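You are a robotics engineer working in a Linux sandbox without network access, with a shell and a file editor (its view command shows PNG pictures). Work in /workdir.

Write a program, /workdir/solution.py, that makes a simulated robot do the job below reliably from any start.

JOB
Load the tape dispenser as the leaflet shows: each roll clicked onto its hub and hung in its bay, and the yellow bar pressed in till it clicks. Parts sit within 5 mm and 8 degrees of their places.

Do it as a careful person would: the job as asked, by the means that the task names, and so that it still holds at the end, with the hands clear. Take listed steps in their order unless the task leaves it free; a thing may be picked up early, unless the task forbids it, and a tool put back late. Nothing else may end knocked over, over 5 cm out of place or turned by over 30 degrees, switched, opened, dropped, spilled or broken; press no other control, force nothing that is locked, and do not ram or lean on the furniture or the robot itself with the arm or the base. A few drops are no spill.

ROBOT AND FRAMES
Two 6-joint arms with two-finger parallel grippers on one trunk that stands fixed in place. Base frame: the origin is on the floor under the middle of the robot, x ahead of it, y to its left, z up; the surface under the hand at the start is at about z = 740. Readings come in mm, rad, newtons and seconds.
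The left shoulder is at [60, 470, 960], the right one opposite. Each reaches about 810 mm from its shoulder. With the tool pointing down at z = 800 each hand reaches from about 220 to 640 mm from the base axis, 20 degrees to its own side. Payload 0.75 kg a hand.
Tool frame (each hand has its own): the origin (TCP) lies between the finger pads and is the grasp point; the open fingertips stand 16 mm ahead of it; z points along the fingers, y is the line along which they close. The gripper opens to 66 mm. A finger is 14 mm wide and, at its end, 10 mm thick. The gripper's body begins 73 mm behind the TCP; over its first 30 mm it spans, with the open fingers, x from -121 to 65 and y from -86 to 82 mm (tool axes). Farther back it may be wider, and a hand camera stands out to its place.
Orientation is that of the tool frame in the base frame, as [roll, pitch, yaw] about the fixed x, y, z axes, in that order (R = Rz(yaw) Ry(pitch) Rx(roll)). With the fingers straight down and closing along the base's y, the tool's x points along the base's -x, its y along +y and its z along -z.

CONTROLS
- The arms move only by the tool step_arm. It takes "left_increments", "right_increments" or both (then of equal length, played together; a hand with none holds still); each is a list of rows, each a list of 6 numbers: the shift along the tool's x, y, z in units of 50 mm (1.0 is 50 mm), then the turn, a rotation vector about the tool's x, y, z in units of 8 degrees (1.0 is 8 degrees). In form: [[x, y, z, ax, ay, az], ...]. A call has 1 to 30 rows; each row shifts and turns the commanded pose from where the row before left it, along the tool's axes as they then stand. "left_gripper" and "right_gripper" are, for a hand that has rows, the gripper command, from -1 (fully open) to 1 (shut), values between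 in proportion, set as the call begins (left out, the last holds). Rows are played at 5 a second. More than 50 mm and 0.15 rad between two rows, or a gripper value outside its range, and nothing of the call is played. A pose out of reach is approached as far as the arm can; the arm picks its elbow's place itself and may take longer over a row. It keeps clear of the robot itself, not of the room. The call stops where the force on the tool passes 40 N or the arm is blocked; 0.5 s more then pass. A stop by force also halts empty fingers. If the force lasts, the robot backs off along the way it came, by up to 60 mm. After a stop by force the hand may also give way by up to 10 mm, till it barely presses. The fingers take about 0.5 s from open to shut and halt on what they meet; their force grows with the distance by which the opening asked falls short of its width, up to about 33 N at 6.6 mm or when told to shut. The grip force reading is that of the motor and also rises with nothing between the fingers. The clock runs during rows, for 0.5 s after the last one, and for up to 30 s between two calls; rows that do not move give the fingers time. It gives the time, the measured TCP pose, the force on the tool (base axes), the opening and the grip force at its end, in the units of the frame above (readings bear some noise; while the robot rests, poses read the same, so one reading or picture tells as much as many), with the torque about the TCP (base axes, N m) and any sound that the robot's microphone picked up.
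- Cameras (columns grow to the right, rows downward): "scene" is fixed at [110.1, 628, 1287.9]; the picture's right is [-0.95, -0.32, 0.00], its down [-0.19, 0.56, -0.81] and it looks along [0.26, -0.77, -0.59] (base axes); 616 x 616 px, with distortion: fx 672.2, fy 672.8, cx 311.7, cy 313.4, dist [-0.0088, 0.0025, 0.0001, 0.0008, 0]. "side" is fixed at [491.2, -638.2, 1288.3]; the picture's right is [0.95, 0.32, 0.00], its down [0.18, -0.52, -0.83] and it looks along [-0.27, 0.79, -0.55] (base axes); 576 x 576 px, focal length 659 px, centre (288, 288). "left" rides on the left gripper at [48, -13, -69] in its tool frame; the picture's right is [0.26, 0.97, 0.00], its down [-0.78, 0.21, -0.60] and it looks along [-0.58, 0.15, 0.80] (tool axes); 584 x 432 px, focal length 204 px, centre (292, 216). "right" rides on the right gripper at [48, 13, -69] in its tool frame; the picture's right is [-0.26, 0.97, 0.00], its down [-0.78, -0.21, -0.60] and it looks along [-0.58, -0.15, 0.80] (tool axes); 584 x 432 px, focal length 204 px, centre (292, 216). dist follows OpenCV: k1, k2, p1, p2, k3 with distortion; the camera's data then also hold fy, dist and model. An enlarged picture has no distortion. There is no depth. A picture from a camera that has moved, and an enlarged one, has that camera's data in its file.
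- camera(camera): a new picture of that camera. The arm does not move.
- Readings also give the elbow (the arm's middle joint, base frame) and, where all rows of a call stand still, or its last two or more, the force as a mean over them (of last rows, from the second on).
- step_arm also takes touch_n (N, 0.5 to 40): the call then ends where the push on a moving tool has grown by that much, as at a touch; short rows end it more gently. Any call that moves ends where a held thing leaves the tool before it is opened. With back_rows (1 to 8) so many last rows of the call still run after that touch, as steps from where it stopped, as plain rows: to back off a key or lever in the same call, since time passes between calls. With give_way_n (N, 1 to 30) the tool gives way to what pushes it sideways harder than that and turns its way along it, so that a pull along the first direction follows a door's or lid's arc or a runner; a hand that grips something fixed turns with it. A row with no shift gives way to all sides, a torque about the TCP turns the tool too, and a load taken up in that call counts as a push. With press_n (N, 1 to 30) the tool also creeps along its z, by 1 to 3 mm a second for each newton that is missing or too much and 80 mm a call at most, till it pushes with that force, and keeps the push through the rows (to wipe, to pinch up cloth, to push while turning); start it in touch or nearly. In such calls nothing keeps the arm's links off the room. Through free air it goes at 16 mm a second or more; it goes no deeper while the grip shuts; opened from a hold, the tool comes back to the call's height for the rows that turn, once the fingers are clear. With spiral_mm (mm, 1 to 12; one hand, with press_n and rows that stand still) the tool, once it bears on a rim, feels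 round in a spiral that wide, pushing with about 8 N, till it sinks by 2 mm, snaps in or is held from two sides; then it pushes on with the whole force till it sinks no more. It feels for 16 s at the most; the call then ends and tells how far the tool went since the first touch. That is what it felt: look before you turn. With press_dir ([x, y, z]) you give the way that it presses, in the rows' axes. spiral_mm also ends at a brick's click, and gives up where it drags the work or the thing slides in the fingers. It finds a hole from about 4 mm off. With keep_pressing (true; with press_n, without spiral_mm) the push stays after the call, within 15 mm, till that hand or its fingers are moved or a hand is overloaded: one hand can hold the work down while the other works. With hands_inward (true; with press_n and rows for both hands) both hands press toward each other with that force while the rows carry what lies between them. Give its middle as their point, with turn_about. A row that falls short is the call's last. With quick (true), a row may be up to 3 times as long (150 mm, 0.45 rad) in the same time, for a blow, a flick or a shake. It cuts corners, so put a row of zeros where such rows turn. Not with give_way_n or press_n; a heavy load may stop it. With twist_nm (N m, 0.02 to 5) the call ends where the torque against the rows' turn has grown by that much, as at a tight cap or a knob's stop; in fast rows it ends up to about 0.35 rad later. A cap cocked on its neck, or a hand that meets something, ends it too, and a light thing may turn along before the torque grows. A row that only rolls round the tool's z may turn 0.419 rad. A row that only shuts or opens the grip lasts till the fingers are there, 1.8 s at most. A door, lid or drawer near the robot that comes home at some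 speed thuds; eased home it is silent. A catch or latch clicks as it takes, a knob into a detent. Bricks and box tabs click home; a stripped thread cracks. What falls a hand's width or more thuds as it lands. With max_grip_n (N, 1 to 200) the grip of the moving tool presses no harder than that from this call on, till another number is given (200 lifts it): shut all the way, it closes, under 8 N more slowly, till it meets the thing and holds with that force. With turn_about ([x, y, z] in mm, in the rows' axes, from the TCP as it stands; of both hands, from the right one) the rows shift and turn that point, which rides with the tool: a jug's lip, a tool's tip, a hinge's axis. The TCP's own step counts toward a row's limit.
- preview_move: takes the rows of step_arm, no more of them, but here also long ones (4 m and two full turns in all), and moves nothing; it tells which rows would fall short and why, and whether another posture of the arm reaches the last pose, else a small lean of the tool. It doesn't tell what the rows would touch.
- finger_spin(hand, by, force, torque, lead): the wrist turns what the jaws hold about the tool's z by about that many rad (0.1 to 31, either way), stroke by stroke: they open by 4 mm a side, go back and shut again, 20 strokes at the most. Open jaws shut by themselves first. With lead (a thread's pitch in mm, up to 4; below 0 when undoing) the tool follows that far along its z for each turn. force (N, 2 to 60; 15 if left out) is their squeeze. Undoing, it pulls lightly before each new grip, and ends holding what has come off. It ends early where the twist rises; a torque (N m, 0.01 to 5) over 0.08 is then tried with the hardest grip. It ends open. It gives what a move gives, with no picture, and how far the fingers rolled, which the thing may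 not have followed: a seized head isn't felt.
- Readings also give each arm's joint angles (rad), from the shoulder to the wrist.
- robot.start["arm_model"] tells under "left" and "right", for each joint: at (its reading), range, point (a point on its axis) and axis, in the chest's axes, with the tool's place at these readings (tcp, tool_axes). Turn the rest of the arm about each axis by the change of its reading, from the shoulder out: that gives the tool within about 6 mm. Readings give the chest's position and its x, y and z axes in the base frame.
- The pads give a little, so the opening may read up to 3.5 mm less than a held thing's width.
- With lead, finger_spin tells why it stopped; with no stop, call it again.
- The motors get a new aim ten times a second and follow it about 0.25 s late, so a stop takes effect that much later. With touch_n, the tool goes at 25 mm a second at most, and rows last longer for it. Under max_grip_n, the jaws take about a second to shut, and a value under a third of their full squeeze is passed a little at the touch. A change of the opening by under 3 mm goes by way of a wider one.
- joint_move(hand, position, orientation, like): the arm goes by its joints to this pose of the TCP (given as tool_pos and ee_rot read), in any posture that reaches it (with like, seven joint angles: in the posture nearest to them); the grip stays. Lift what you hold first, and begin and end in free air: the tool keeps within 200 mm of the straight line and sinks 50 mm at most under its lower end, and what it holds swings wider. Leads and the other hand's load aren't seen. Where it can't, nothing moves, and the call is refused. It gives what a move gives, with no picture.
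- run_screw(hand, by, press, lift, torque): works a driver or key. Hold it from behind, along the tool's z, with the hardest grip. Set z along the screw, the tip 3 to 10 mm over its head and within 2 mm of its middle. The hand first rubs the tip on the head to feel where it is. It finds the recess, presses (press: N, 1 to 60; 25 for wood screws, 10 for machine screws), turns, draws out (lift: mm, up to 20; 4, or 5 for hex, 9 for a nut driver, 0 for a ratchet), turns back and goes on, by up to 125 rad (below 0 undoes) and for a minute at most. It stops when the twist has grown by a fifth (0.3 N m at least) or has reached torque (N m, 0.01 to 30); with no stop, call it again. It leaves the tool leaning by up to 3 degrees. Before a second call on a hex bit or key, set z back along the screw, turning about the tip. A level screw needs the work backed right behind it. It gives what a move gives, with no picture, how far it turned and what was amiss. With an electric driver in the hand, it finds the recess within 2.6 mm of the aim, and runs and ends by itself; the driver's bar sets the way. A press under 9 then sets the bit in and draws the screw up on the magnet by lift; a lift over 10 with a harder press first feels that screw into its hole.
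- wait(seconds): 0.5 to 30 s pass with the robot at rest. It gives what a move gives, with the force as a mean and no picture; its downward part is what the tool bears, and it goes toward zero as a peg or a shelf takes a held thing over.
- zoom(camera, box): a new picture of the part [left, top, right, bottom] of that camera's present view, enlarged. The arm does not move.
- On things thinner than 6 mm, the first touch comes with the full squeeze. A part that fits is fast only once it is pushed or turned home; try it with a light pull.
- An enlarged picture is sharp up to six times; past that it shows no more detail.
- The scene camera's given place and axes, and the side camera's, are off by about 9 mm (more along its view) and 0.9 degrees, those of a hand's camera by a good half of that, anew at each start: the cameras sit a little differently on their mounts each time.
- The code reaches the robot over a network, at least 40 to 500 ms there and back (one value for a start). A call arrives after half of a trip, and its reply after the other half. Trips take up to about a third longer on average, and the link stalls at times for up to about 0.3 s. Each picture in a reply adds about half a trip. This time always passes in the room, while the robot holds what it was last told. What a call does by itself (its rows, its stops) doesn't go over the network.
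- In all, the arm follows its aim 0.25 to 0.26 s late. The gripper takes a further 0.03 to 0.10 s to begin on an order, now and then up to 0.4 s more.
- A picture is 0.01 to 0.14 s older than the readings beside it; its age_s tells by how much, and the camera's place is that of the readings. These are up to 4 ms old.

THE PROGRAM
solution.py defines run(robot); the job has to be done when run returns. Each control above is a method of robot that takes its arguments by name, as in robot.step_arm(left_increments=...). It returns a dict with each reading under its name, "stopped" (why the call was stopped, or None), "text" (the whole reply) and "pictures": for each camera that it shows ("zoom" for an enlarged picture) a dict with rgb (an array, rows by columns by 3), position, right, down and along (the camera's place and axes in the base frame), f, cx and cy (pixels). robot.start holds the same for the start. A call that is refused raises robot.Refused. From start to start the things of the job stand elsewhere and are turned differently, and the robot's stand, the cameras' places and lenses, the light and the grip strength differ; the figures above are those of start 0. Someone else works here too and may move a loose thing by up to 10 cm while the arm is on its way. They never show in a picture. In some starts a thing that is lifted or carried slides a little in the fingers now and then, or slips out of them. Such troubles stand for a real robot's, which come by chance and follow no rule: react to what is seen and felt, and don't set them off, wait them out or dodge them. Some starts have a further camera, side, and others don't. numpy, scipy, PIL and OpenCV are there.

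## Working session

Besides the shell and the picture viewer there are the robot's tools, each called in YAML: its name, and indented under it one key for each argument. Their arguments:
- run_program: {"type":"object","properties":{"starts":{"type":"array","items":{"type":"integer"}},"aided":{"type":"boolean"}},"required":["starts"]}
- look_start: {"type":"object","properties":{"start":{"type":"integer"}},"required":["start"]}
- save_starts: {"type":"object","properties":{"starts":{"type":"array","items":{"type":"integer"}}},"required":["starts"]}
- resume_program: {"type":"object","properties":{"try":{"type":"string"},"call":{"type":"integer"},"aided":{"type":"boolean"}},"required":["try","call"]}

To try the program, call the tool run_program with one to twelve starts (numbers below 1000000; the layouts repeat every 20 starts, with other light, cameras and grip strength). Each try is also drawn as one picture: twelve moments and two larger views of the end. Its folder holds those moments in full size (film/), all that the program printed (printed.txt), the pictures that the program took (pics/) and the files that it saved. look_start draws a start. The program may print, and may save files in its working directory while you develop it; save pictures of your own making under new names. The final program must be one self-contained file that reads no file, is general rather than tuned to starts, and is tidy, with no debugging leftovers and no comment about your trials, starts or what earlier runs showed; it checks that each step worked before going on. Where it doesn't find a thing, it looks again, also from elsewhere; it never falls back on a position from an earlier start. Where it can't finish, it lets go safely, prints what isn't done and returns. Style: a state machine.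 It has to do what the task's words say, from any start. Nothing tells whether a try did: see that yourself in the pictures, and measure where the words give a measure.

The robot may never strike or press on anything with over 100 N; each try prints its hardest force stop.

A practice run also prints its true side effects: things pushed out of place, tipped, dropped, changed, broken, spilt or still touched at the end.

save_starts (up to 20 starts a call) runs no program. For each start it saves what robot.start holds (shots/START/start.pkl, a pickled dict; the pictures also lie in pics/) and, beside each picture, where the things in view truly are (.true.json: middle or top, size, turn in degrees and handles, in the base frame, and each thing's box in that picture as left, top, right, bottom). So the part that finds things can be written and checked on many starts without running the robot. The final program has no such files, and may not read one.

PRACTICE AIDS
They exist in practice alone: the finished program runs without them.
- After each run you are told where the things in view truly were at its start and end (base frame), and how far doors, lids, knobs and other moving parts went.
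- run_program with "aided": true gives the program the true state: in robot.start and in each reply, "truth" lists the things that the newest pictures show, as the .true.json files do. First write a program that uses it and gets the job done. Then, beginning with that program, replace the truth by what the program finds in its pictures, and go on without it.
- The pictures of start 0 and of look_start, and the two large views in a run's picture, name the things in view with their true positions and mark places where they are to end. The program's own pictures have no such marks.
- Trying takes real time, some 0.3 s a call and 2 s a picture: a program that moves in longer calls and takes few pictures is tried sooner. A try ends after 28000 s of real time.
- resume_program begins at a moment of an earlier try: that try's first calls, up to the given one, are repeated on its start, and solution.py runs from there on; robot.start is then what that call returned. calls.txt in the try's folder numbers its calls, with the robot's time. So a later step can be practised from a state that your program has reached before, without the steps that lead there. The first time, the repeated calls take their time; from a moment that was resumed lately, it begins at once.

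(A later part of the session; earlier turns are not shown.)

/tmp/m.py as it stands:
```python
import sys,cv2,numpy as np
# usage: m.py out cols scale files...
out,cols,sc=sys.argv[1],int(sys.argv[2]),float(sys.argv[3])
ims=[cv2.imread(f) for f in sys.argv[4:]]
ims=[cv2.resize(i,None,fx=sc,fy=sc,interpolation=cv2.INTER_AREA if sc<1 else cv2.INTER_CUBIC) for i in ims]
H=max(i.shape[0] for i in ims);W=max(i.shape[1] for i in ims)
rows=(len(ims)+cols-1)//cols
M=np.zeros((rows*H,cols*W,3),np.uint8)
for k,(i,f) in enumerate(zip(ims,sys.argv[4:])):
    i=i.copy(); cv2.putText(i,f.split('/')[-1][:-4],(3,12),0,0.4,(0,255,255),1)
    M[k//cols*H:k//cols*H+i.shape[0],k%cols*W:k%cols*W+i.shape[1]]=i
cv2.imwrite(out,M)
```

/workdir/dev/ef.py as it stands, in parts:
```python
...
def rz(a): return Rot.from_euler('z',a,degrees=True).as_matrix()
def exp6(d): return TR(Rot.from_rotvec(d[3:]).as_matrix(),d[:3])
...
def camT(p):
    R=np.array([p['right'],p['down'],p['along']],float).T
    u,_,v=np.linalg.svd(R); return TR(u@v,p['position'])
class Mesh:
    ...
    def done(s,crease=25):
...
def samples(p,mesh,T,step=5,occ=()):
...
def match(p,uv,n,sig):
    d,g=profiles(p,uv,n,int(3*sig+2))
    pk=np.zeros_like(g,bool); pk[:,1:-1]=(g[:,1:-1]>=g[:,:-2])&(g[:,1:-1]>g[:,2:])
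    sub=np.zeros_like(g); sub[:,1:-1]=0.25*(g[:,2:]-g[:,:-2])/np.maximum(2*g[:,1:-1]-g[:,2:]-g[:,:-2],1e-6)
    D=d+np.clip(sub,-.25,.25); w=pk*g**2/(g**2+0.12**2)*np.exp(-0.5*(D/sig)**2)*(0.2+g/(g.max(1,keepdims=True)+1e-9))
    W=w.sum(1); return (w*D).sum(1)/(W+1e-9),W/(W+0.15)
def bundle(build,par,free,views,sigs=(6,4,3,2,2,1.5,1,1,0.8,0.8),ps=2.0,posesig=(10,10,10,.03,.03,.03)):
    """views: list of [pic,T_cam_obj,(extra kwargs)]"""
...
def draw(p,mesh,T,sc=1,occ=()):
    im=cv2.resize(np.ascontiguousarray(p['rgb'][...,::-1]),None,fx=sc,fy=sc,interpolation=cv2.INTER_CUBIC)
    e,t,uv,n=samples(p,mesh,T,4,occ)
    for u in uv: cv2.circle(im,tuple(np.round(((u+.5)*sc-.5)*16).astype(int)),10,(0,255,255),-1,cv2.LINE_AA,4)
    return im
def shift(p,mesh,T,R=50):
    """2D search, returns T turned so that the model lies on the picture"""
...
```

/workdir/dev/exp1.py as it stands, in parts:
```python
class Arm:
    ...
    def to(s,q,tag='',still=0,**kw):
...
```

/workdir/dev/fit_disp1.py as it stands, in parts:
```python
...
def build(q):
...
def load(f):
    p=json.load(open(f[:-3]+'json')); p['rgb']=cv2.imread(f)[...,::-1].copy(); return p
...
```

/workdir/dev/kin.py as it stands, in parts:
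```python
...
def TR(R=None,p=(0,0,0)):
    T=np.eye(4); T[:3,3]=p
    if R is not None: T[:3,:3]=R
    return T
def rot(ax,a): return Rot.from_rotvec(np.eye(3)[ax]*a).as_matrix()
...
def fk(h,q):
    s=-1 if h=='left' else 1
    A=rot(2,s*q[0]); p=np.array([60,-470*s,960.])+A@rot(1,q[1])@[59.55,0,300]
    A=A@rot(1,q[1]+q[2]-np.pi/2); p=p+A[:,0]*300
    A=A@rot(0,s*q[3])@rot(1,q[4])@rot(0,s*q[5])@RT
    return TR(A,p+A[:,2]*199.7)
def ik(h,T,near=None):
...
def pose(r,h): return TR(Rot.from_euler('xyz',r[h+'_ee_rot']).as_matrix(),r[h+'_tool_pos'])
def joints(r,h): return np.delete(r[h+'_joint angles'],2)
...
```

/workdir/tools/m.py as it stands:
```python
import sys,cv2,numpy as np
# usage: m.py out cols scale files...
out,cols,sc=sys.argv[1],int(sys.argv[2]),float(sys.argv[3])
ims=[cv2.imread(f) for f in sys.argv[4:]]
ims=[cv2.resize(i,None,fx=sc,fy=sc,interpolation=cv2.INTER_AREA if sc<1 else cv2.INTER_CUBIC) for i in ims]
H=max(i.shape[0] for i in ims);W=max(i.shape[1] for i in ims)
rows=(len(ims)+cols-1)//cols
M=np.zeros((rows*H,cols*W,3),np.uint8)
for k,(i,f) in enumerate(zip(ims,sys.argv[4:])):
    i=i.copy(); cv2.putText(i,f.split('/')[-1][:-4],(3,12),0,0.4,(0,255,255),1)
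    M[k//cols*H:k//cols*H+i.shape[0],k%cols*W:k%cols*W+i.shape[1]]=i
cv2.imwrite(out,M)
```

```bash
cd /workdir; cat > dev/an2.py <<'E'
import sys; sys.path.insert(0,'dev')
from ef import *
from kin import pose,joints
import fit_disp1 as fd,pickle
np.set_printoptions(linewidth=220,suppress=True,precision=1)
T,P,log=pickle.load(open(sys.argv[1]+'/log.pkl','rb'))
par,_=pickle.load(open('dev/disp.pkl','rb')); m=fd.build(par).done()
t=T['tape dispenser']; W=TR(rz(t['yaw']),t['centre'][:2]+[740]); ims=[];out=[]
for l in log:
    if 'pic' not in l: continue
    p=l['pic']; C=camT(p); T0=np.linalg.inv(C)@W
    v=[[p,shift(p,m,T0,22)]]
    bundle(lambda q:fd.build(q),par,[],v,sigs=(4,4,3,3,2,2,1.5,1,1,.8,.8,.6))
    Ct=W@np.linalg.inv(v[0][1]); X=pose(l['r'],l['h']); Xt=Ct@np.linalg.inv(C)@X
    e,_,uv,n=samples(p,m,v[0][1]); d,w=match(p,uv,n,.8)
    out.append(dict(l,Ct=Ct,C=C,q=w.mean(),pic=None))
    print(l['h'][0],l['tag'],round(w.mean(),2),'tcp err',Xt[:3,3]-X[:3,3],'rot',np.degrees(Rot.from_matrix(Xt[:3,:3]@X[:3,:3].T).as_rotvec()),'tool',np.degrees(Rot.from_matrix(X[:3,:3].T@Xt[:3,:3]).as_rotvec()),np.round(100*joints(l['r'],l['h'])).astype(int))
    ims.append(draw(p,m,v[0][1]))
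pickle.dump(out,open(sys.argv[1]+'/fit.pkl','wb'))
ims=ims[24::4][:9]
cv2.imwrite('/tmp/z.png',np.vstack([np.hstack(ims[i:i+3]) for i in(0,3,6)]))
E
python3 dev/an2.py runs/005_start0
```

```text
l j0 0.78 tcp err [-5.4 -5.5 10.6] rot [-1.8  0.6  0.6] tool [ 1.8  0.6 -0.6] [ 96  92  58   0 166  94]
l j0 0.78 tcp err [-5.2 -5.2 10.5] rot [-1.9  0.6  0.6] tool [ 1.9  0.6 -0.6] [ 95  92  58   0 165  94]
l j0 0.56 tcp err [-17.   -6.5  12.3] rot [-1.4 -6.2 -0.1] tool [ 1.5 -6.1  0.1] [ 91  92  58   0 165  94]
l j0 0.79 tcp err [-5.3 -5.2 10.2] rot [-1.9  0.5  0.6] tool [ 1.9  0.6 -0.6] [ 93  92  58   0 166  94]
l j1 0.79 tcp err [-5.1 -5.6 10.4] rot [-1.9  0.6  0.6] tool [ 1.9  0.6 -0.6] [ 94  91  61   0 163  94]
l j1 0.78 tcp err [-5.  -5.3 10.3] rot [-1.9  0.6  0.6] tool [ 1.9  0.6 -0.6] [ 94  92  60   0 165  94]
l j1 0.8 tcp err [-5.1 -5.2 10.2] rot [-1.9  0.6  0.6] tool [ 1.9  0.6 -0.6] [ 94  90  60   0 165  94]
l j1 0.79 tcp err [-4.9 -5.  10.3] rot [-1.9  0.6  0.6] tool [ 1.9  0.6 -0.6] [ 94  89  61   0 164  94]
l j2 0.79 tcp err [-4.9 -5.7 10.4] rot [-1.9  0.7  0.7] tool [ 1.9  0.7 -0.6] [ 94  91  62   0 164  94]
l j2 0.8 tcp err [-5.1 -5.4 10.3] rot [-1.9  0.7  0.6] tool [ 1.9  0.7 -0.6] [ 94  91  61   0 164  94]
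l j2 0.79 tcp err [-5.1 -5.  10.5] rot [-1.9  0.6  0.6] tool [ 1.9  0.6 -0.6] [ 94  91  59   0 164  94]
l j2 0.8 tcp err [-5.2 -5.3 10.5] rot [-1.9  0.6  0.6] tool [ 1.9  0.6 -0.6] [ 94  90  61   0 163  94]
l j3 0.78 tcp err [-4.6 -5.  10.9] rot [-1.8  0.6  0.7] tool [ 1.8  0.6 -0.6] [ 94  90  61   6 164  94]
l j3 0.79 tcp err [-5.2 -5.5 10.5] rot [-1.9  0.6  0.6] tool [ 1.9  0.6 -0.6] [ 94  90  61   0 164  94]
l j3 0.8 tcp err [-5.8 -5.4  9.8] rot [-1.9  0.6  0.5] tool [ 1.9  0.6 -0.6] [ 94  90  60  -6 164  94]
l j3 0.8 tcp err [-5.  -5.3 10.4] rot [-1.9  0.6  0.6] tool [ 1.9  0.6 -0.6] [ 94  90  60   0 164  94]
l j4 0.42 tcp err [-11.1 -11.1  -3.6] rot [ 0.1 -0.1  2.8] tool [ 0.1  0.1 -2.8] [ 94  90  61   0 172  94]
l j4 0.79 tcp err [-5.2 -5.2 10.2] rot [-1.9  0.6  0.6] tool [ 1.9  0.6 -0.6] [ 94  90  60   0 165  94]
l j4 0.78 tcp err [-5.3 -4.6 10.7] rot [-1.8  0.6  0.6] tool [ 1.8  0.6 -0.7] [ 94  90  61   0 155  94]
l j4 0.79 tcp err [-5.2 -5.3 10.5] rot [-1.9  0.6  0.6] tool [ 1.9  0.6 -0.6] [ 94  90  62   0 162  94]
l j5 0.79 tcp err [-4.4 -6.2 10.2] rot [-1.9  0.7  0.6] tool [ 1.6  1.1 -0.6] [ 94  90  61   0 164 117]
l j5 0.79 tcp err [-5.1 -5.1 10.3] rot [-1.9  0.6  0.6] tool [ 1.9  0.6 -0.6] [ 94  90  61   0 163  94]
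l j5 0.39 tcp err [-8.  -5.5 -3.2] rot [-1.6  2.6  1.3] tool [ 2.1  2.1 -1.3] [ 94  90  61   0 164  70]
l j5 0.8 tcp err [-5.1 -5.2 10.2] rot [-1.9  0.6  0.6] tool [ 1.9  0.6 -0.6] [ 94  90  61   0 163  93]
l rand 0.74 tcp err [ 4.9 -1.6 12.2] rot [-1.8  0.2  1.4] tool [ 1.1  1.9 -0.8] [ 63  59 123  61 131 168]
l rand 0.76 tcp err [-2.8 -6.7 11.6] rot [-2.3  0.9  0.7] tool [-0.6  2.2 -1.2] [108  59 115 -14 126 257]
l rand 0.75 tcp err [-8.6 -8.   8.4] rot [-1.9  0.7  0.4] tool [ 1.5  1.3 -0.6] [117  86  69 -26 166 146]
l rand 0.77 tcp err [-4.6  1.9 11. ] rot [-1.5 -0.1  1.7] tool [ 0.5 -1.5 -1.7] [ 88  15 202  40  46   9]
l rand 0.76 tcp err [-13.1  -4.    6.1] rot [-1.2  1.2  1.1] tool [ 0.8  0.6 -1.7] [132  25 179 -64  89 117]
l rand 0.76 tcp err [-9.9 -2.3  5.9] rot [-1.5  0.2 -0.1] tool [ 0.2 -1.5 -0.4] [131  98  42 -53 190 -44]
l rand 0.77 tcp err [-10.9  -1.7   4.9] rot [-1.6  0.4  0.1] tool [-0.1 -1.4 -0.9] [140  77  98 -67 159 -61]
l rand 0.77 tcp err [-10.7  -6.7   5.7] rot [-1.8  0.8 -0.1] tool [ 1.8  0.8 -0.3] [132 105  32 -48 192 115]
l rand 0.74 tcp err [-5.2 -2.4 10.4] rot [-1.7  0.1  0.6] tool [ 1.1 -1.3 -0.4] [ 94  86  55   6 181   2]
l rand 0.75 tcp err [-4.7  2.3 10.3] rot [-2.  -0.2  1.3] tool [-0.5 -1.9 -1.4] [ 90  33 159  12  94 -65]
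l rand 0.77 tcp err [ 0.5  0.  12. ] rot [-1.3 -0.   1. ] tool [ 1.5 -0.6 -0.1] [ 62 109  38  64 189  53]
l rand 0.74 tcp err [-7.1 -4.7 11. ] rot [-1.6  0.4  0.8] tool [ 1.5 -0.3 -1. ] [102  55 109  -4 142  54]
l rand 0.78 tcp err [-7.1 -7.8  8.8] rot [-2.3  1.   0.2] tool [ 0.1  2.4 -0.8] [124  79  75 -35 161 229]
l rand 0.76 tcp err [-2.8 -6.7 11.4] rot [-2.4  0.7  0.5] tool [-0.6  2.3 -0.9] [109  70  84 -13 152 261]
l rand 0.75 tcp err [-13.3  -4.5   4.8] rot [-1.2  1.1  0.9] tool [ 1.1  0.6 -1.4] [136  46 150 -63 115  98]
l rand 0.45 tcp err [-5.9 -5.1 -2. ] rot [-1.4 -0.3 -0.2] tool [1.4 0.2 0.3] [ 86  43 145  26 108 101]
l rand 0.77 tcp err [-10.4  -0.8   6.3] rot [-1.7  0.6  0.4] tool [ 0.1 -1.4 -1.2] [133  58 128 -63 133 -55]
l rand 0.76 tcp err [-0.3 -2.6 12.7] rot [-1.5  0.   1.2] tool [ 1.8 -0.2 -0.6] [ 71  69 104  47 147  70]
l rand 0.76 tcp err [ 0.5 -5.3 12. ] rot [-2.3  0.5  1. ] tool [-0.1  2.3 -1. ] [ 92  66 107  13 129 237]
l rand 0.77 tcp err [ 0.5 -1.4 13.2] rot [-1.4 -0.2  1.3] tool [ 1.8 -0.4 -0.6] [ 64  66 111  57 144  66]
l rand 0.76 tcp err [-7.6 -4.4  9.9] rot [-1.6  0.4  1. ] tool [ 1.5 -0.4 -1.2] [105  61 117  -9 130  53]
l rand 0.78 tcp err [-14.2  -4.7   1.9] rot [-1.1  1.4  0.9] tool [ 0.6  1.3 -1.4] [148  50 158 -83 114 158]
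r rand 0.71 tcp err [-2.9 -0.7 -6.6] rot [-1.  -2.   2.7] tool [ 1.9 -1.  -2.8] [ 68  68 109  54 141  65]
r rand 0.64 tcp err [ 1.5 -4.3 -3.9] rot [-1.4 -1.1  2.2] tool [ 1.1 -1.4 -2.2] [110 103  27 -13 189 116]
r rand 0.71 tcp err [-1.7  3.4 -6.6] rot [-1.9 -2.2  3.3] tool [ 0.1 -1.3 -4.3] [ 83  20 187  53  58 201]
r rand 0.7 tcp err [ 6.  -1.9 -1.5] rot [-1.6 -1.6  3.1] tool [ 1.3 -0.9 -3.5] [126  44 142 -44 116  57]
r rand 0.71 tcp err [-0.1 -1.3 -7. ] rot [-1.  -1.6  3.5] tool [ 1.3  0.2 -3.7] [ 82  47 144  38 101  39]
r rand 0.67 tcp err [ 5.8 -1.6 -1.3] rot [-1.8 -1.5  2.8] tool [ 1.6 -0.9 -3.1] [126  60 116 -42 135  59]
r rand 0.68 tcp err [ 5.1 -2.7 -1.4] rot [-1.5 -0.7  2.2] tool [ 1.5  0.4 -2.3] [117  93  50 -30 179  -5]
r rand 0.68 tcp err [ 5.9  0.4 -0.6] rot [-1.9 -1.9  3. ] tool [ 0.5 -1.9 -3.5] [140  55 146 -71 113 134]
r rand 0.69 tcp err [-0.5  1.1 -7.1] rot [-1.8 -1.9  3. ] tool [ 0.2 -2.1 -3.4] [ 85  48 134  30 111 183]
r rand 0.7 tcp err [ 3.1  1.7 -3.7] rot [-2.2 -2.4  2.9] tool [-1.4 -1.1 -3.9] [120  38 154 -40  90 273]
r rand 0.67 tcp err [ 1.6  1.  -5.9] rot [-1.9 -1.4  2.7] tool [-0.9 -2.2 -2.7] [ 90  80  70  17 156 246]
r rand 0.67 tcp err [ 1.1 -0.7 -4.9] rot [-1.5 -1.6  2.6] tool [ 0.7 -2.1 -2.6] [ 95  84  66  11 162 153]
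r rand 0.69 tcp err [ 1.8 -1.8 -5.7] rot [-1.2 -1.1  2.5] tool [ 1.7 -0.7 -2.3] [ 90  92  53  18 175  76]
r rand 0.7 tcp err [-1.  -0.9 -6.6] rot [-1.  -1.7  2.3] tool [ 1.3 -1.7 -2.2] [ 80  98  47  38 177 114]
r rand 0.7 tcp err [-0.6 -1.5 -7.2] rot [-0.7 -1.2  2.7] tool [ 1.4  1.  -2.5] [ 67  80  85  49 160 -21]
r rand 0.67 tcp err [ 3.7 -1.6 -5.9] rot [-1.4 -1.   3.3] tool [ 0.3  1.3 -3.4] [ 88  48 134  16 114 -64]
r rand 0.7 tcp err [ 4.8  0.8 -2.6] rot [-2.1 -2.   3. ] tool [ 1.2 -0.5 -4. ] [124  28 177 -55  78  74]
r rand 0.72 tcp err [ 3.  -0.3 -2.5] rot [-2.2 -1.9  2.5] tool [-0.7 -2.6 -2.8] [126  89  71 -41 158 200]
r rand 0.69 tcp err [ 6.2 -0.8 -1. ] rot [-1.8 -1.6  3. ] tool [ 1.2 -1.1 -3.5] [131  49 143 -55 114  77]
r rand 0.71 tcp err [ 3.9 -3.5 -0.8] rot [-1.4 -1.1  2.2] tool [ 1.6 -0.8 -2.2] [124  99  41 -38 185  50]
r rand 0.71 tcp err [ 0.3 -0.1 -7.2] rot [-1.2 -1.6  3.6] tool [ 0.3  1.  -4. ] [ 83  31 178  43  68 -50]
r rand 0.7 tcp err [-0.6 -1.2 -7.7] rot [-0.8 -1.4  3.3] tool [-0.   1.6 -3.4] [ 61  48 143  60 118 -98]
```

View /tmp/z.png

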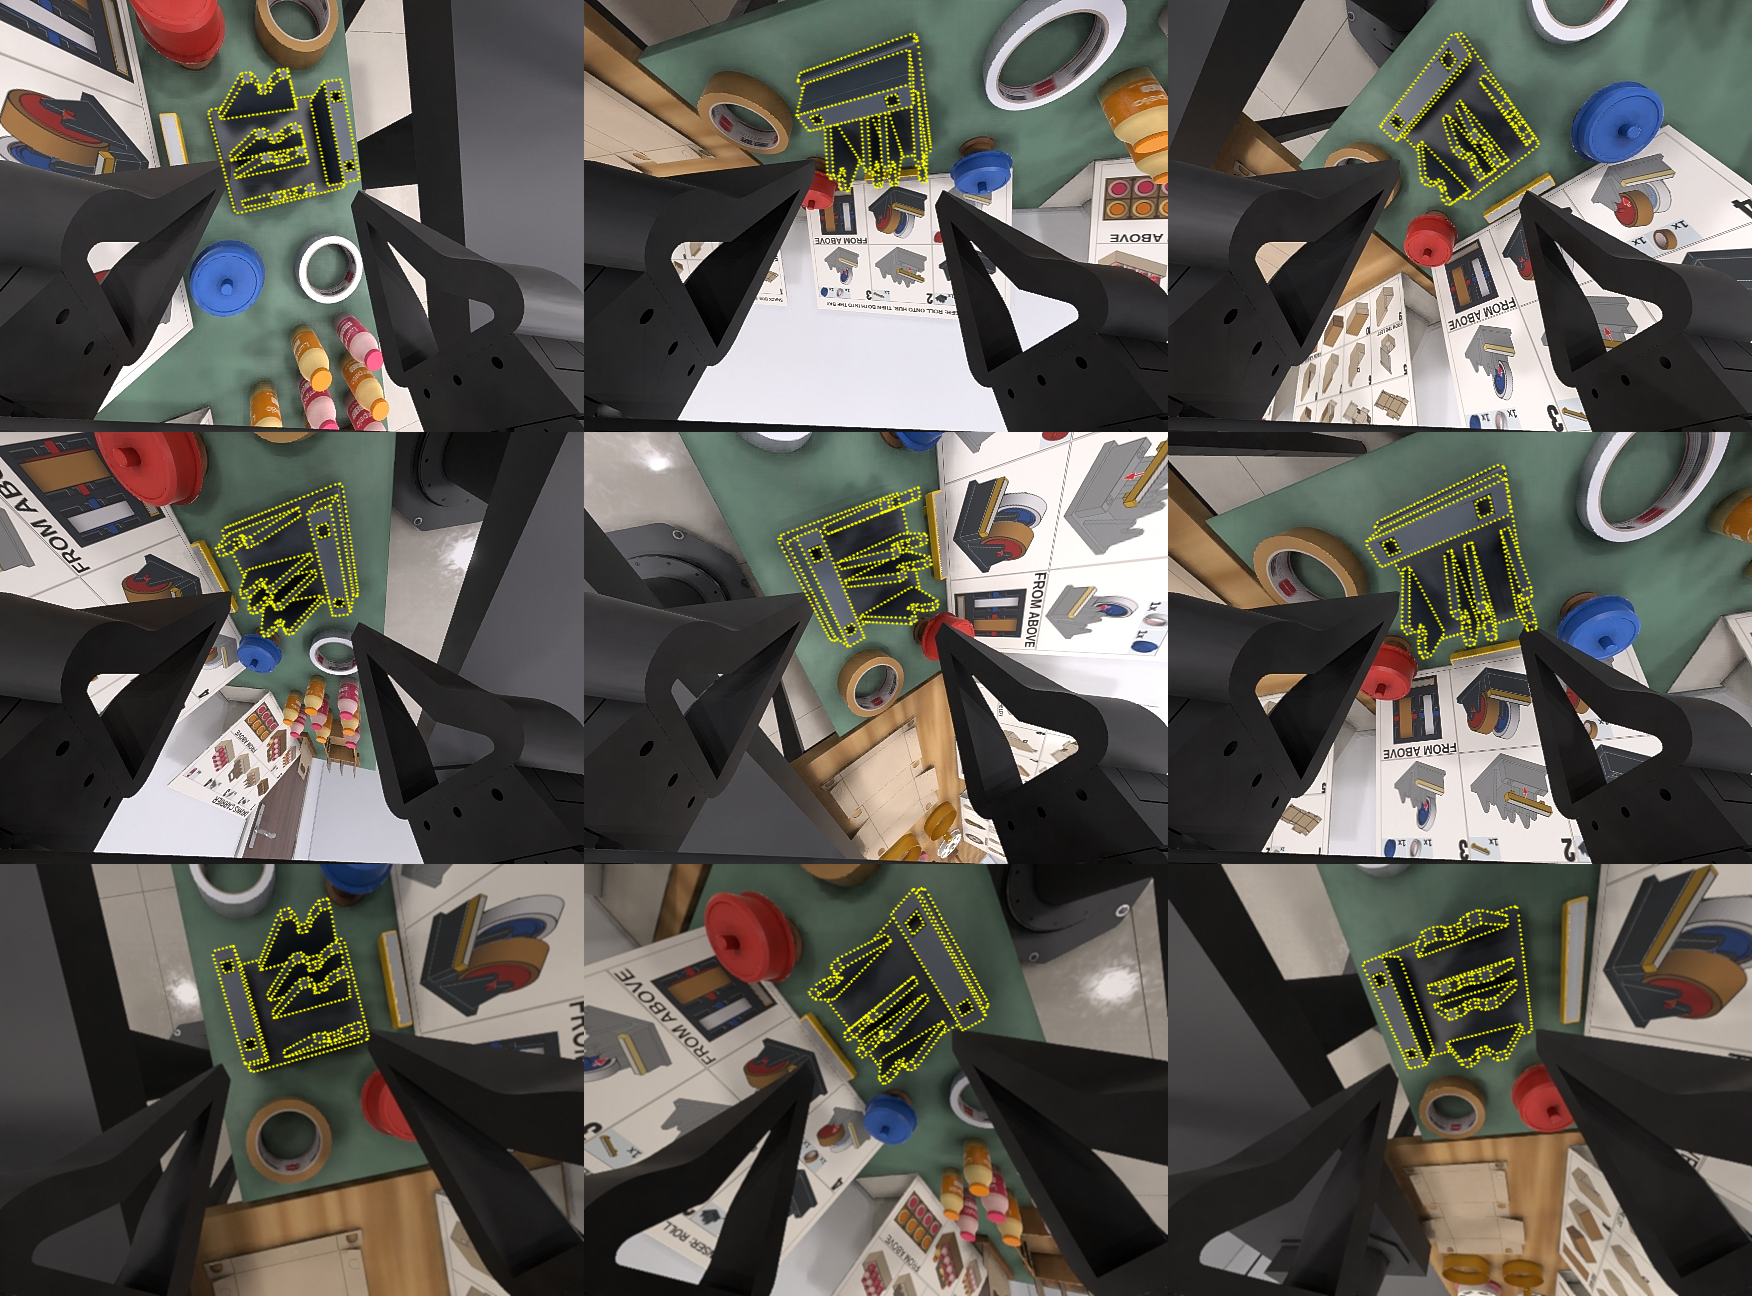

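```bash
cd /workdir; cat > dev/an3.py <<'E'
import sys; sys.path.insert(0,'dev')
from kin import *
from ef import exp6
from scipy.optimize import least_squares
np.set_printoptions(linewidth=220,suppress=True,precision=2)
out=pickle.load(open(sys.argv[1]+'/fit.pkl','rb'))
def log6(T): return np.r_[T[:3,3],Rot.from_matrix(T[:3,:3]).as_rotvec()]
def grav(h,q):
    # unit gravity moments per joint from forearm+hand masses (kg*m)
    def U(q):
        s=-1 if h=='left' else 1
        e=(rot(1,q[1])@[59.55,0,300])[2]; T=fk(h,q); w=T[2,3]-T[2,2]*199.7-960
        return (0.8*e*.7+0.8*(e+w)/2+0.3*w+0.85*(w+110*T[2,2]-15*T[2,0]))/1000*9.81
    return np.array([(U(q+1e-4*np.eye(6)[i])-U(q))/1e-4 for i in range(6)])
for h in('left','right'):
    L=[l for l in out if l['h']==h and l['q']>.62]; L=[l for i,l in enumerate(L) if l['tag']=='rand' or i%4==0]
    X=[pose(l['r'],h) for l in L]; Q=[ik(h,x,joints(l['r'],h)) for x,l in zip(X,L)]; G=[grav(h,q) for q in Q]
    K=np.mean([np.linalg.inv(x)@l['C'] for x,l in zip(X,L)],0)
    print(h,'mount spread',np.abs([np.linalg.inv(x)@l['C']-K for x,l in zip(X,L)]).max(0)[:3].ravel()); print(K[:3].round(4).tolist())
    for name,free in dict(off=[0,1,2,3,4,5],sag=[0,1,2,3,4,5,7,8,9,10],sag_base=[0,1,2,3,4,5,7,8,9,10,*range(18,24)],sag_sc=[0,1,2,3,4,5,7,8,9,10,*range(18,30)]).items():
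        free=list(free)+list(range(12,18))
        def res(y):
            x=np.zeros(30); x[free]=y; r=[]
            for l,q,g,xx in zip(L,Q,G,X):
                C=exp6(x[18:21].tolist()+[0]*3)@TR(p=(373,8,740))@exp6([0,0,0,*x[21:24]])@TR(p=(-373,-8,-740))@fk(h,q+x[:6]+x[6:12]*g+x[24:30]*q)@np.linalg.inv(xx)@l['C']@exp6(x[12:18])
                E=log6(np.linalg.inv(C@TR(p=(0,0,200)))@l['Ct']@TR(p=(0,0,200))); r+=[E*[1,1,1,200,200,200]]
            return np.r_[np.ravel(r),x/np.array([.1]*6+[.1]*6+[20]*3+[.05]*3+[5]*3+[.02]*3+[.05]*6)*.3]
        s=least_squares(res,np.zeros(len(free)),x_scale='jac'); x=np.zeros(30); x[free]=s.x; r=s.fun[:-30].reshape(-1,6)
        print(name,'rms',r.std(0),'off',np.degrees(x[:6]),'sag',np.degrees(x[7:11]),'cam',x[12:15],np.degrees(x[15:18]),'base',x[18:21],np.degrees(x[21:24]),x[24:]*100)
    print('G',np.mean(G,0),np.std(G,0))
E
python3 dev/an3.py runs/005_start0
```

```text
left mount spread [0.   0.   0.   1.38 0.   0.   0.   1.52 0.   0.   0.   2.55]
[[0.2552, -0.7756, -0.5774, 48.2114], [0.9669, 0.2049, 0.1522, -12.1576], [0.0002, -0.5971, 0.8022, -69.2324]]
off rms [1.16 0.68 0.6  1.02 0.93 0.46] off [ 0.02 -0.14  0.11  1.31 -1.15 -0.1 ] sag [0. 0. 0. 0.] cam [ -1.37   3.09 -10.24] [ 0.11  0.61 -0.56] base [0. 0. 0.] [0. 0. 0.] [0. 0. 0. 0. 0. 0.]
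sag rms [0.99 0.52 0.48 0.83 1.   0.58] off [ 0.03 -0.82 -0.64  1.24 -1.19  0.95] sag [-0.04 -0.21 -0.39  0.32] cam [-0.66  2.62 -9.49] [0.17 0.01 0.29] base [0. 0. 0.] [0. 0. 0.] [0. 0. 0. 0. 0. 0.]
sag_base rms [0.22 0.25 0.38 0.45 0.4  0.25] off [-0.06  1.12 -0.84  1.27 -1.17 -0.5 ] sag [ 0.01 -0.05 -0.48 -0.17] cam [-2.61  2.5  -8.69] [ 0.17  0.76 -0.36] base [-1.27  0.51  9.12] [-0.79 -0.43  0.4 ] [0. 0. 0. 0. 0. 0.]
sag_sc rms [0.2  0.23 0.31 0.44 0.42 0.21] off [-0.32  1.18 -2.1   1.28 -1.42  0.05] sag [ 0.03 -0.21 -0.57 -0.29] cam [-2.13  1.38 -6.94] [0.16 0.43 0.09] base [-0.94  0.03 12.13] [-0.93 -0.54  0.41] [ 0.47  0.95  0.71 -0.1   0.46  0.02]
G [  0.   -10.28  -4.51  -0.13  -0.05   0.  ] [0.   1.21 0.13 0.3  0.14 0.03]
right mount spread [0.   0.   0.   0.34 0.   0.   0.   0.41 0.   0.   0.   0.33]
[[-0.2565, -0.7754, -0.577, 47.9486], [0.9666, -0.2057, -0.1532, 12.7471], [0.0001, -0.597, 0.8022, -69.5375]]
off rms [0.76 0.77 0.65 0.76 0.63 0.45] off [ 0.35  0.31 -0.47 -1.88  0.65  1.04] sag [0. 0. 0. 0.] cam [-4.22 -3.27  3.5 ] [-0.14  2.22 -2.59] base [0. 0. 0.] [0. 0. 0.] [0. 0. 0. 0. 0. 0.]
sag rms [0.53 0.46 0.49 0.78 0.68 0.31] off [ 0.34  0.94  0.33 -1.85  0.63  0.09] sag [ 0.04  0.22  0.41 -0.37] cam [-3.64 -2.89  2.55] [-0.14  1.66 -1.84] base [0. 0. 0.] [0. 0. 0.] [0. 0. 0. 0. 0. 0.]
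sag_base rms [0.44 0.25 0.41 0.57 0.45 0.27] off [ 0.37 -0.52  0.9  -1.88  0.7  -1.54] sag [-0.    0.21  0.52  0.07] cam [-2.59 -2.95  1.69] [-0.2   0.68 -0.37] base [ 0.64  0.68 -7.13] [-0.47  0.34  0.1 ] [0. 0. 0. 0. 0. 0.]
sag_sc rms [0.45 0.27 0.38 0.55 0.41 0.28] off [ 0.02 -1.11  1.97 -1.87  0.73 -1.56] sag [-0.04  0.38  0.62 -0.14] cam [-2.56 -3.8   2.96] [-0.19  0.66 -0.36] base [ 1.56  2.04 -6.28] [-0.35  0.25  0.1 ] [ 0.62 -0.15 -0.   -0.32  0.08  0.01]
G [ 0.   -9.92 -4.52 -0.05 -0.1  -0.  ] [0.   1.27 0.09 0.33 0.12 0.03]
```

```bash
cd /workdir
cat > dev/exp2.py <<'E'
def run(robot):
    log=[]; A=Arm(robot,'left',log)
    def rec(tag,r): A.r=r; log.append(dict(h='left',tag=tag,c=A.c.copy(),r={k:v for k,v in r.items() if k!='pictures'}))
    for p in([398,8,920],[380,150,900]):
        q0=ik('left',TR(DOWN,p),A.c)
        A.to(q0,'go')
        for i in range(4): rec('wait',robot.wait(seconds=.5))
        for i in range(3): rec('zero',robot.step_arm(left_increments=[[0]*6]))
        T=fk('left',q0); rec('jm',robot.joint_move(hand='left',position=[float(v) for v in T[:3,3]],orientation=[float(v) for v in Rot.from_matrix(T[:3,:3]).as_euler('xyz')]))
        for i in range(2): rec('wait',robot.wait(seconds=.5))
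        q=q0.copy()
        for i in range(3):
            q[4]+=.012; A.to(q,'w')
            for i in range(3): rec('wait',robot.wait(seconds=.5))
        for i in range(12):
            T=fk('left',q); T[2,3]-=3; q=ik('left',T,q); A.to(q,'down',still=3)
    pickle.dump(log,open('log.pkl','wb'))
E
sed -n '1,/def pic/p' dev/exp1.py > dev/arm0.py; cat dev/kin.py dev/arm0.py dev/exp2.py > solution.py
cat > dev/an4.py <<'E'
import sys; sys.path.insert(0,'dev')
from kin import *
np.set_printoptions(linewidth=220,suppress=True,precision=1)
for l in pickle.load(open(sys.argv[1]+'/log.pkl','rb')):
    r=l['r']; h=l['h']; C=fk(h,l['c']); M=pose(r,h)
    print(l['tag'],round(r['time'],1),*np.round(1000*(l['c']-joints(r,h))).astype(int),'|',*np.round(M[:3,3]-C[:3,3],1),'|',*np.round(r[h+'_force']).astype(int))
E
```

```text
(no output)
```

run_program:
  starts: [0]

```text
start 0: the program ran to its end; ended at 103 s after 70 calls; force stops 0; side effects: none; picture: runs/006_start0/film.png
truly, at the start (base frame, mm): tape dispenser middle [373.0, 8.0, 785.0], turned -85.0 degrees; narrow hub middle [465.0, 150.0, 793.0], turned -90.0 degrees; wide hub middle [465.0, -130.0, 799.0], turned -90.0 degrees; double-sided tape roll middle [328.0, 180.0, 752.0], turned -80.0 degrees; kraft tape roll middle [331.0, -156.0, 758.0], turned -79.0 degrees; tape rest bar middle [500.0, 13.0, 753.0], turned -89.0 degrees; kraft snack box right lid corner flap middle [386.0, -322.0, 743.0], turned to -0.0 degrees (shut 90.0, open 0.0); kraft snack box lid lip middle [295.0, -322.0, 744.0], turned to 12.0 degrees (shut 90.0, open 0.0); leaflet middle [621.0, 10.0, 873.0], turned -90.0 degrees; kraft snack box right lid tongue middle [387.0, -358.0, 744.0], turned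 to -0.0 degrees (shut 36.0, open 0.0); strawberry drink middle [312.0, 279.0, 782.0], turned -20.0 degrees; mango drink middle [382.0, 279.0, 782.0], turned -20.0 degrees; kraft snack box right lid skirt middle [385.0, -395.0, 743.0], turned to 12.0 degrees (shut 90.0, open 0.0); kraft snack box left lid corner flap middle [204.0, -322.0, 743.0], turned to -0.0 degrees (shut 90.0, open 0.0); kraft snack box lid middle [295.0, -395.0, 740.0], turned to -0.0 degrees (shut 90.0, open 0.0); kraft snack box left lid tongue middle [203.0, -358.0, 744.0], turned to -0.0 degrees (shut 36.0, open 0.0)
truly, at the end (base frame, mm): tape dispenser middle [373.0, 8.0, 785.0], turned -85.0 degrees; narrow hub middle [465.0, 150.0, 793.0], turned -90.0 degrees; wide hub middle [465.0, -130.0, 799.0], turned -90.0 degrees; double-sided tape roll middle [328.0, 180.0, 752.0], turned -80.0 degrees; kraft tape roll middle [331.0, -156.0, 758.0], turned -79.0 degrees; tape rest bar middle [500.0, 13.0, 753.0], turned -89.0 degrees; mango drink middle [382.0, 279.0, 782.0], turned -20.0 degrees; strawberry drink middle [312.0, 279.0, 782.0], turned -20.0 degrees; strawberry drink middle [382.0, 347.0, 782.0], turned -55.0 degrees; mango drink middle [312.0, 347.0, 782.0], turned -90.0 degrees; mango drink middle [452.0, 347.0, 782.0], turned 15.0 degrees; mango drink middle [382.0, 415.0, 782.0], turned -55.0 degrees; leaflet middle [621.0, 10.0, 873.0], turned -90.0 degrees; strawberry drink middle [312.0, 415.0, 782.0], turned -90.0 degrees; strawberry drink middle [452.0, 415.0, 782.0], turned 15.0 degrees; kraft snack box right lid corner flap middle [386.0, -322.0, 743.0], turned to -0.0 degrees (shut 90.0, open 0.0)
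truly, parts that move: kraft snack box right lid corner flap turns from 90 (shut) to 0 (open) degrees: -0 at the start, -0 to -0 on the way, -0 at the end; kraft snack box lid lip turns from 90 (shut) to 0 (open) degrees: 12 at the start, 12 to 12 on the way, 12 at the end; kraft snack box right lid tongue turns from 36 (shut) to 0 (open) degrees: -0 at the start, -0 to -0 on the way, -0 at the end; kraft snack box right lid skirt turns from 90 (shut) to 0 (open) degrees: 12 at the start, 12 to 12 on the way, 12 at the end; kraft snack box left lid corner flap turns from 90 (shut) to 0 (open) degrees: -0 at the start, -0 to -0 on the way, -0 at the end; kraft snack box lid turns from 90 (shut) to 0 (open) degrees: -0 at the start, -0 to -0 on the way, -0 at the end; kraft snack box left lid tongue turns from 36 (shut) to 0 (open) degrees: -0 at the start, -0 to -0 on the way, -0 at the end
```

```bash
cd /workdir; python3 dev/an4.py runs/006_start0
```

```text
go 1.4 -5 -7 20 -2 -22 -3 | -3.3 -1.1 2.1 | -8 12 -3
wait 2.8 -5 -9 25 -2 -20 -2 | -2.4 -2.0 2.5 | -8 12 -2
wait 4.2 -5 -9 27 -2 -20 -2 | -2.2 -2.1 2.5 | -9 10 -2
wait 5.5 -5 -11 27 -2 -20 -2 | -2.0 -2.1 2.6 | -8 10 -2
wait 6.9 -5 -11 28 -2 -20 -2 | -1.9 -2.2 2.6 | -7 9 -2
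zero 8.0 -5 -11 28 -2 -20 -2 | -1.9 -1.9 2.2 | -7 8 -2
zero 9.1 -5 -11 28 -2 -20 -2 | -1.8 -1.9 2.2 | -7 7 -2
zero 10.2 -3 -11 28 -2 -20 -2 | -1.7 -1.9 2.2 | -5 7 -1
jm 11.5 -3 -13 4 -2 -4 -2 | -2.1 -0.9 -6.1 | 0 -2 4
wait 12.8 -3 -13 1 -2 -3 -2 | -2.5 -0.7 -7.0 | 1 -1 2
wait 14.2 -3 -13 1 -2 -3 -2 | -2.5 -0.6 -7.4 | 0 -2 2
w 15.3 -3 -13 -6 -2 4 -2 | -2.2 -0.6 -9.3 | 0 -1 2
wait 16.8 -3 -14 -6 -2 4 -2 | -2.3 -0.3 -9.6 | 0 -1 1
wait 18.2 -3 -14 -6 -2 4 -2 | -2.3 -0.4 -9.8 | 0 0 1
wait 19.6 -3 -14 -8 -2 4 0 | -2.4 -0.2 -10.0 | 0 -1 1
w 20.7 -3 -14 -8 -2 6 0 | -1.9 -0.5 -10.2 | 0 -1 2
wait 22.1 -3 -14 -8 -2 6 0 | -1.9 -0.4 -10.4 | 1 -2 0
wait 23.5 -2 -14 -8 -2 6 0 | -1.9 -0.3 -10.7 | 0 0 1
wait 25.0 -2 -14 -10 -2 6 0 | -1.9 -0.1 -11.0 | 0 -1 1
w 26.1 -2 -14 -10 -2 4 0 | -2.1 0.4 -11.0 | -1 1 1
wait 27.5 -2 -16 -8 0 -1 0 | -2.4 1.3 -10.9 | -6 7 -1
wait 28.9 -2 -16 -6 0 -3 0 | -2.3 1.3 -11.0 | -6 7 -1
wait 30.4 -2 -16 -6 0 -3 0 | -2.2 1.3 -11.0 | -5 6 -1
down 32.1 -2 -16 -1 0 -2 0 | -1.9 0.6 -10.0 | 3 -5 2
down 33.8 -2 -17 4 0 -5 0 | -1.2 0.1 -8.5 | 4 -3 2
down 35.5 -2 -18 2 0 -4 0 | -1.6 0.4 -9.7 | 4 -4 2
down 37.2 -2 -18 -4 0 -2 0 | -2.1 0.9 -11.1 | 3 -4 2
down 38.9 -2 -19 4 0 -6 0 | -1.7 0.5 -9.3 | 3 -4 3
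down 40.6 -2 -19 1 0 -2 0 | -1.5 0.8 -9.8 | 4 -5 2
down 42.3 -2 -19 9 0 -7 0 | -1.3 0.2 -7.7 | 2 -3 2
down 44.0 -2 -17 0 0 -3 0 | -1.9 1.1 -9.9 | 4 -4 2
down 45.8 -2 -16 4 0 -4 0 | -1.2 0.7 -8.7 | 4 -4 3
down 47.5 -2 -16 2 0 -3 0 | -1.3 0.8 -8.0 | 2 -3 2
down 49.3 -2 -15 4 0 -6 0 | -1.3 0.8 -7.7 | 1 -3 2
down 51.0 -2 -16 11 0 -9 0 | -0.8 0.2 -5.6 | 1 -2 4
go 53.0 -4 -39 12 0 -8 -6 | -1.3 -0.8 -14.1 | 5 -6 -2
wait 54.4 -4 -35 5 0 -5 -4 | -2.1 0.1 -14.5 | 6 -6 -2
wait 55.8 -4 -33 4 0 -5 -4 | -2.2 0.3 -14.4 | 5 -6 -1
wait 57.2 -4 -33 4 0 -5 -4 | -2.2 0.4 -14.3 | 5 -5 -1
wait 58.7 -4 -33 4 0 -5 -4 | -2.3 0.6 -14.3 | 5 -5 -1
zero 59.8 -4 -32 2 0 -5 -4 | -2.3 0.9 -13.9 | 5 -5 -1
zero 61.1 -2 -32 2 0 -3 -4 | -2.3 1.0 -13.8 | 4 -5 -2
zero 62.2 -2 -32 2 0 -3 -4 | -2.3 1.1 -13.8 | 4 -4 -2
jm 63.3 -2 -32 0 0 -3 -4 | -2.6 1.4 -14.0 | 6 -6 -1
wait 64.7 -2 -30 -2 0 -3 -4 | -3.0 1.4 -14.2 | 6 -6 0
wait 66.0 -2 -30 -2 0 -3 -4 | -3.0 1.6 -14.1 | 5 -6 -1
w 67.2 -2 -30 -2 0 -3 -4 | -2.9 1.6 -13.9 | 2 -3 -1
wait 68.6 -2 -28 -3 0 -3 -4 | -2.9 1.7 -13.8 | 3 -3 -1
wait 70.0 -2 -28 -3 0 -3 -4 | -2.9 1.8 -13.6 | 3 -3 -1
wait 71.4 -2 -28 -3 0 -3 -4 | -2.9 1.9 -13.5 | 3 -3 -2
w 72.5 -2 -28 -3 0 -5 -2 | -3.2 2.1 -13.6 | 1 -2 -2
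wait 73.9 -2 -28 -3 0 -5 -2 | -3.2 2.2 -13.4 | 1 -2 -2
wait 75.3 -2 -26 -3 0 -5 -2 | -3.2 2.2 -13.3 | 2 -2 -1
wait 76.7 -2 -26 -3 0 -5 -2 | -3.1 2.2 -13.1 | 2 -1 0
w 77.9 -2 -26 -3 0 -2 -2 | -2.8 1.9 -12.7 | 3 -4 -1
wait 79.3 -2 -26 -3 0 -4 -2 | -2.8 2.0 -12.6 | 3 -4 0
wait 80.7 -2 -26 -3 0 -4 -2 | -2.9 2.1 -12.5 | 2 -3 -1
wait 82.0 -2 -26 -3 0 -4 -2 | -2.9 2.1 -12.4 | 3 -3 -2
down 83.7 -2 -21 -1 0 -6 -2 | -2.3 1.6 -9.5 | 3 -3 0
down 85.5 -2 -18 4 0 -8 -2 | -1.6 0.9 -6.8 | 2 -2 1
down 87.2 -2 -14 3 0 -6 -2 | -1.4 0.8 -5.4 | 2 -2 1
down 88.9 -2 -11 6 0 -5 -2 | -0.5 -0.1 -3.7 | 1 -1 3
down 90.7 -2 -11 1 0 -4 -2 | -1.1 0.6 -4.3 | 0 0 1
down 92.4 -2 -11 3 0 -7 -2 | -0.7 0.3 -4.4 | 2 0 1
down 94.1 0 -11 4 0 -6 -2 | -0.8 0.0 -3.6 | 1 -1 3
down 95.8 0 -10 4 0 -7 -2 | -0.9 0.4 -3.0 | 2 -1 2
down 97.6 0 -11 5 0 -4 -2 | -0.6 0.2 -3.7 | 0 0 3
down 99.3 0 -10 3 0 -6 -2 | -1.0 0.9 -3.4 | 1 -1 2
down 101.0 0 -11 5 0 -9 -2 | -1.0 0.5 -3.1 | 0 -1 2
down 102.7 0 -9 3 0 -5 -2 | -0.8 0.6 -3.7 | 2 -1 3
```

```bash
cd /workdir
cat > dev/exp3.py <<'E'
def proj(p,X):
    d=np.array(X,float)-p['position']; z=d@p['along']
    return p['cx']+p['f']*(d@p['right'])/z, p['cy']+p['f']*(d@p['down'])/z, z
def run(robot):
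    log=[]; L=Arm(robot,'left',log); R=Arm(robot,'right',log); out=[]
    L.to(ik('left',TR(rot(1,-.9)@DOWN,[450,250,1050]),L.c))
    sp=robot.start['pictures']['side']
    def zz(X,r,tag):
        u,v,z=proj(sp,X); k=r*sp['f']/z
        p=robot.zoom(camera='side',box=[int(max(0,u-k)),int(max(0,v-k)),int(min(576,u+k)),int(min(576,v+k))])['pictures']['zoom']
        out.append((tag,p,pose(R.r,'right'),R.r['right_opening']))
    for a,tilt in((.3,0),(.3+np.pi/2,0),(.3-np.pi/2,0),(-.5,0),(.3-np.pi/2,-.6),(.3,-.6)):
        Rm=rot(0,tilt)@rot(2,a)@DOWN
        T=TR(Rm,[400,-200,960]); q=ik('right',T,R.c)
        if q is None or (np.abs(q)>3).any(): continue
        R.to(q,still=2); zz(T[:3,3]-T[:3,2]*25,70,'finger'); zz(T[:3,3]-T[:3,2]*90,150,'hand')
    R.to(ik('right',TR(rot(1,-.9)@DOWN,[450,-250,1050]),R.c))
    for A in(L,R):
        for g in(-1,-.3,.4,1):
            A.to(A.c,still=5,**{A.h+'_gripper':g})
            out.append((A.h,robot.camera(camera=A.h)['pictures'][A.h],pose(A.r,A.h),A.r[A.h+'_opening']))
            out.append((A.h+'z',robot.zoom(camera=A.h,box=[190,120,400,275])['pictures']['zoom'],pose(A.r,A.h),A.r[A.h+'_opening']))
            print(g,A.r[A.h+'_opening'],A.r[A.h+'_gripper_force'])
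    pickle.dump(out,open('log.pkl','wb'))
E
cat dev/kin.py dev/arm0.py dev/exp3.py > solution.py
```

```text
(no output)
```

run_program:
  starts: [0]

```text
start 0: the program ran to its end; ended at 62 s after 44 calls; force stops 0; side effects: none; picture: runs/007_start0/film.png
truly, at the start (base frame, mm): tape dispenser middle [373.0, 8.0, 785.0], turned -85.0 degrees; narrow hub middle [465.0, 150.0, 793.0], turned -90.0 degrees; wide hub middle [465.0, -130.0, 799.0], turned -90.0 degrees; double-sided tape roll middle [328.0, 180.0, 752.0], turned -80.0 degrees; kraft tape roll middle [331.0, -156.0, 758.0], turned -79.0 degrees; tape rest bar middle [500.0, 13.0, 753.0], turned -89.0 degrees; kraft snack box right lid corner flap middle [386.0, -322.0, 743.0], turned to -0.0 degrees (shut 90.0, open 0.0); kraft snack box lid lip middle [295.0, -322.0, 744.0], turned to 12.0 degrees (shut 90.0, open 0.0); leaflet middle [621.0, 10.0, 873.0], turned -90.0 degrees; kraft snack box right lid tongue middle [387.0, -358.0, 744.0], turned to -0.0 degrees (shut 36.0, open 0.0); strawberry drink middle [312.0, 279.0, 782.0], turned -20.0 degrees; mango drink middle [382.0, 279.0, 782.0], turned -20.0 degrees; kraft snack box right lid skirt middle [385.0, -395.0, 743.0], turned to 12.0 degrees (shut 90.0, open 0.0); kraft snack box left lid corner flap middle [204.0, -322.0, 743.0], turned to -0.0 degrees (shut 90.0, open 0.0); kraft snack box lid middle [295.0, -395.0, 740.0], turned to -0.0 degrees (shut 90.0, open 0.0); kraft snack box left lid tongue middle [203.0, -358.0, 744.0], turned to -0.0 degrees (shut 36.0, open 0.0)
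truly, at the end (base frame, mm): tape dispenser middle [373.0, 8.0, 785.0], turned -85.0 degrees; narrow hub middle [465.0, 150.0, 793.0], turned -90.0 degrees; wide hub middle [465.0, -130.0, 799.0], turned -90.0 degrees; double-sided tape roll middle [328.0, 180.0, 752.0], turned -80.0 degrees; kraft tape roll middle [331.0, -156.0, 758.0], turned -79.0 degrees; tape rest bar middle [500.0, 13.0, 753.0], turned -89.0 degrees; mango drink middle [382.0, 279.0, 782.0], turned -20.0 degrees; mango drink middle [452.0, 347.0, 782.0], turned 15.0 degrees; strawberry drink middle [382.0, 347.0, 782.0], turned -55.0 degrees; strawberry drink middle [312.0, 279.0, 782.0], turned -20.0 degrees; mango drink middle [312.0, 347.0, 782.0], turned -90.0 degrees; strawberry drink middle [452.0, 415.0, 782.0], turned 15.0 degrees; kraft snack box right lid corner flap middle [386.0, -322.0, 743.0], turned to -0.0 degrees (shut 90.0, open 0.0); mango drink middle [382.0, 415.0, 782.0], turned -55.0 degrees; kraft snack box right lid tongue middle [387.0, -358.0, 744.0], turned to -0.0 degrees (shut 36.0, open 0.0); strawberry drink middle [312.0, 415.0, 782.0], turned -90.0 degrees
truly, parts that move: kraft snack box right lid corner flap turns from 90 (shut) to 0 (open) degrees: -0 at the start, -0 to -0 on the way, -0 at the end; kraft snack box lid lip turns from 90 (shut) to 0 (open) degrees: 12 at the start, 12 to 12 on the way, 12 at the end; kraft snack box right lid tongue turns from 36 (shut) to 0 (open) degrees: -0 at the start, -0 to -0 on the way, -0 at the end; kraft snack box right lid skirt turns from 90 (shut) to 0 (open) degrees: 12 at the start, 12 to 12 on the way, 12 at the end; kraft snack box left lid corner flap turns from 90 (shut) to 0 (open) degrees: -0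 at the start, -0 to -0 on the way, -0 at the end; kraft snack box lid turns from 90 (shut) to 0 (open) degrees: -0 at the start, -0 to -0 on the way, -0 at the end; kraft snack box left lid tongue turns from 36 (shut) to 0 (open) degrees: -0 at the start, -0 to -0 on the way, -0 at the end
-1 65.8 0.1
-0.3 43.2 0.1
0.4 20.0 0.1
1 0.0 25.3
-1 65.9 0.1
-0.3 43.0 0.0
0.4 20.0 0.1
1 0.0 26.1
```

```bash
cd /workdir; F=($(ls runs/007_start0/pics/*.png | tail -n +5)); echo ${#F[@]}; python3 tools/m.py /tmp/z.png 4 0.8 ${F[0]} ${F[2]} ${F[4]} ${F[6]} ${F[1]} ${F[3]} ${F[5]} ${F[9]} ${F[-16]} ${F[-15]} ${F[-11]} ${F[-8]}
```

```text
28
```

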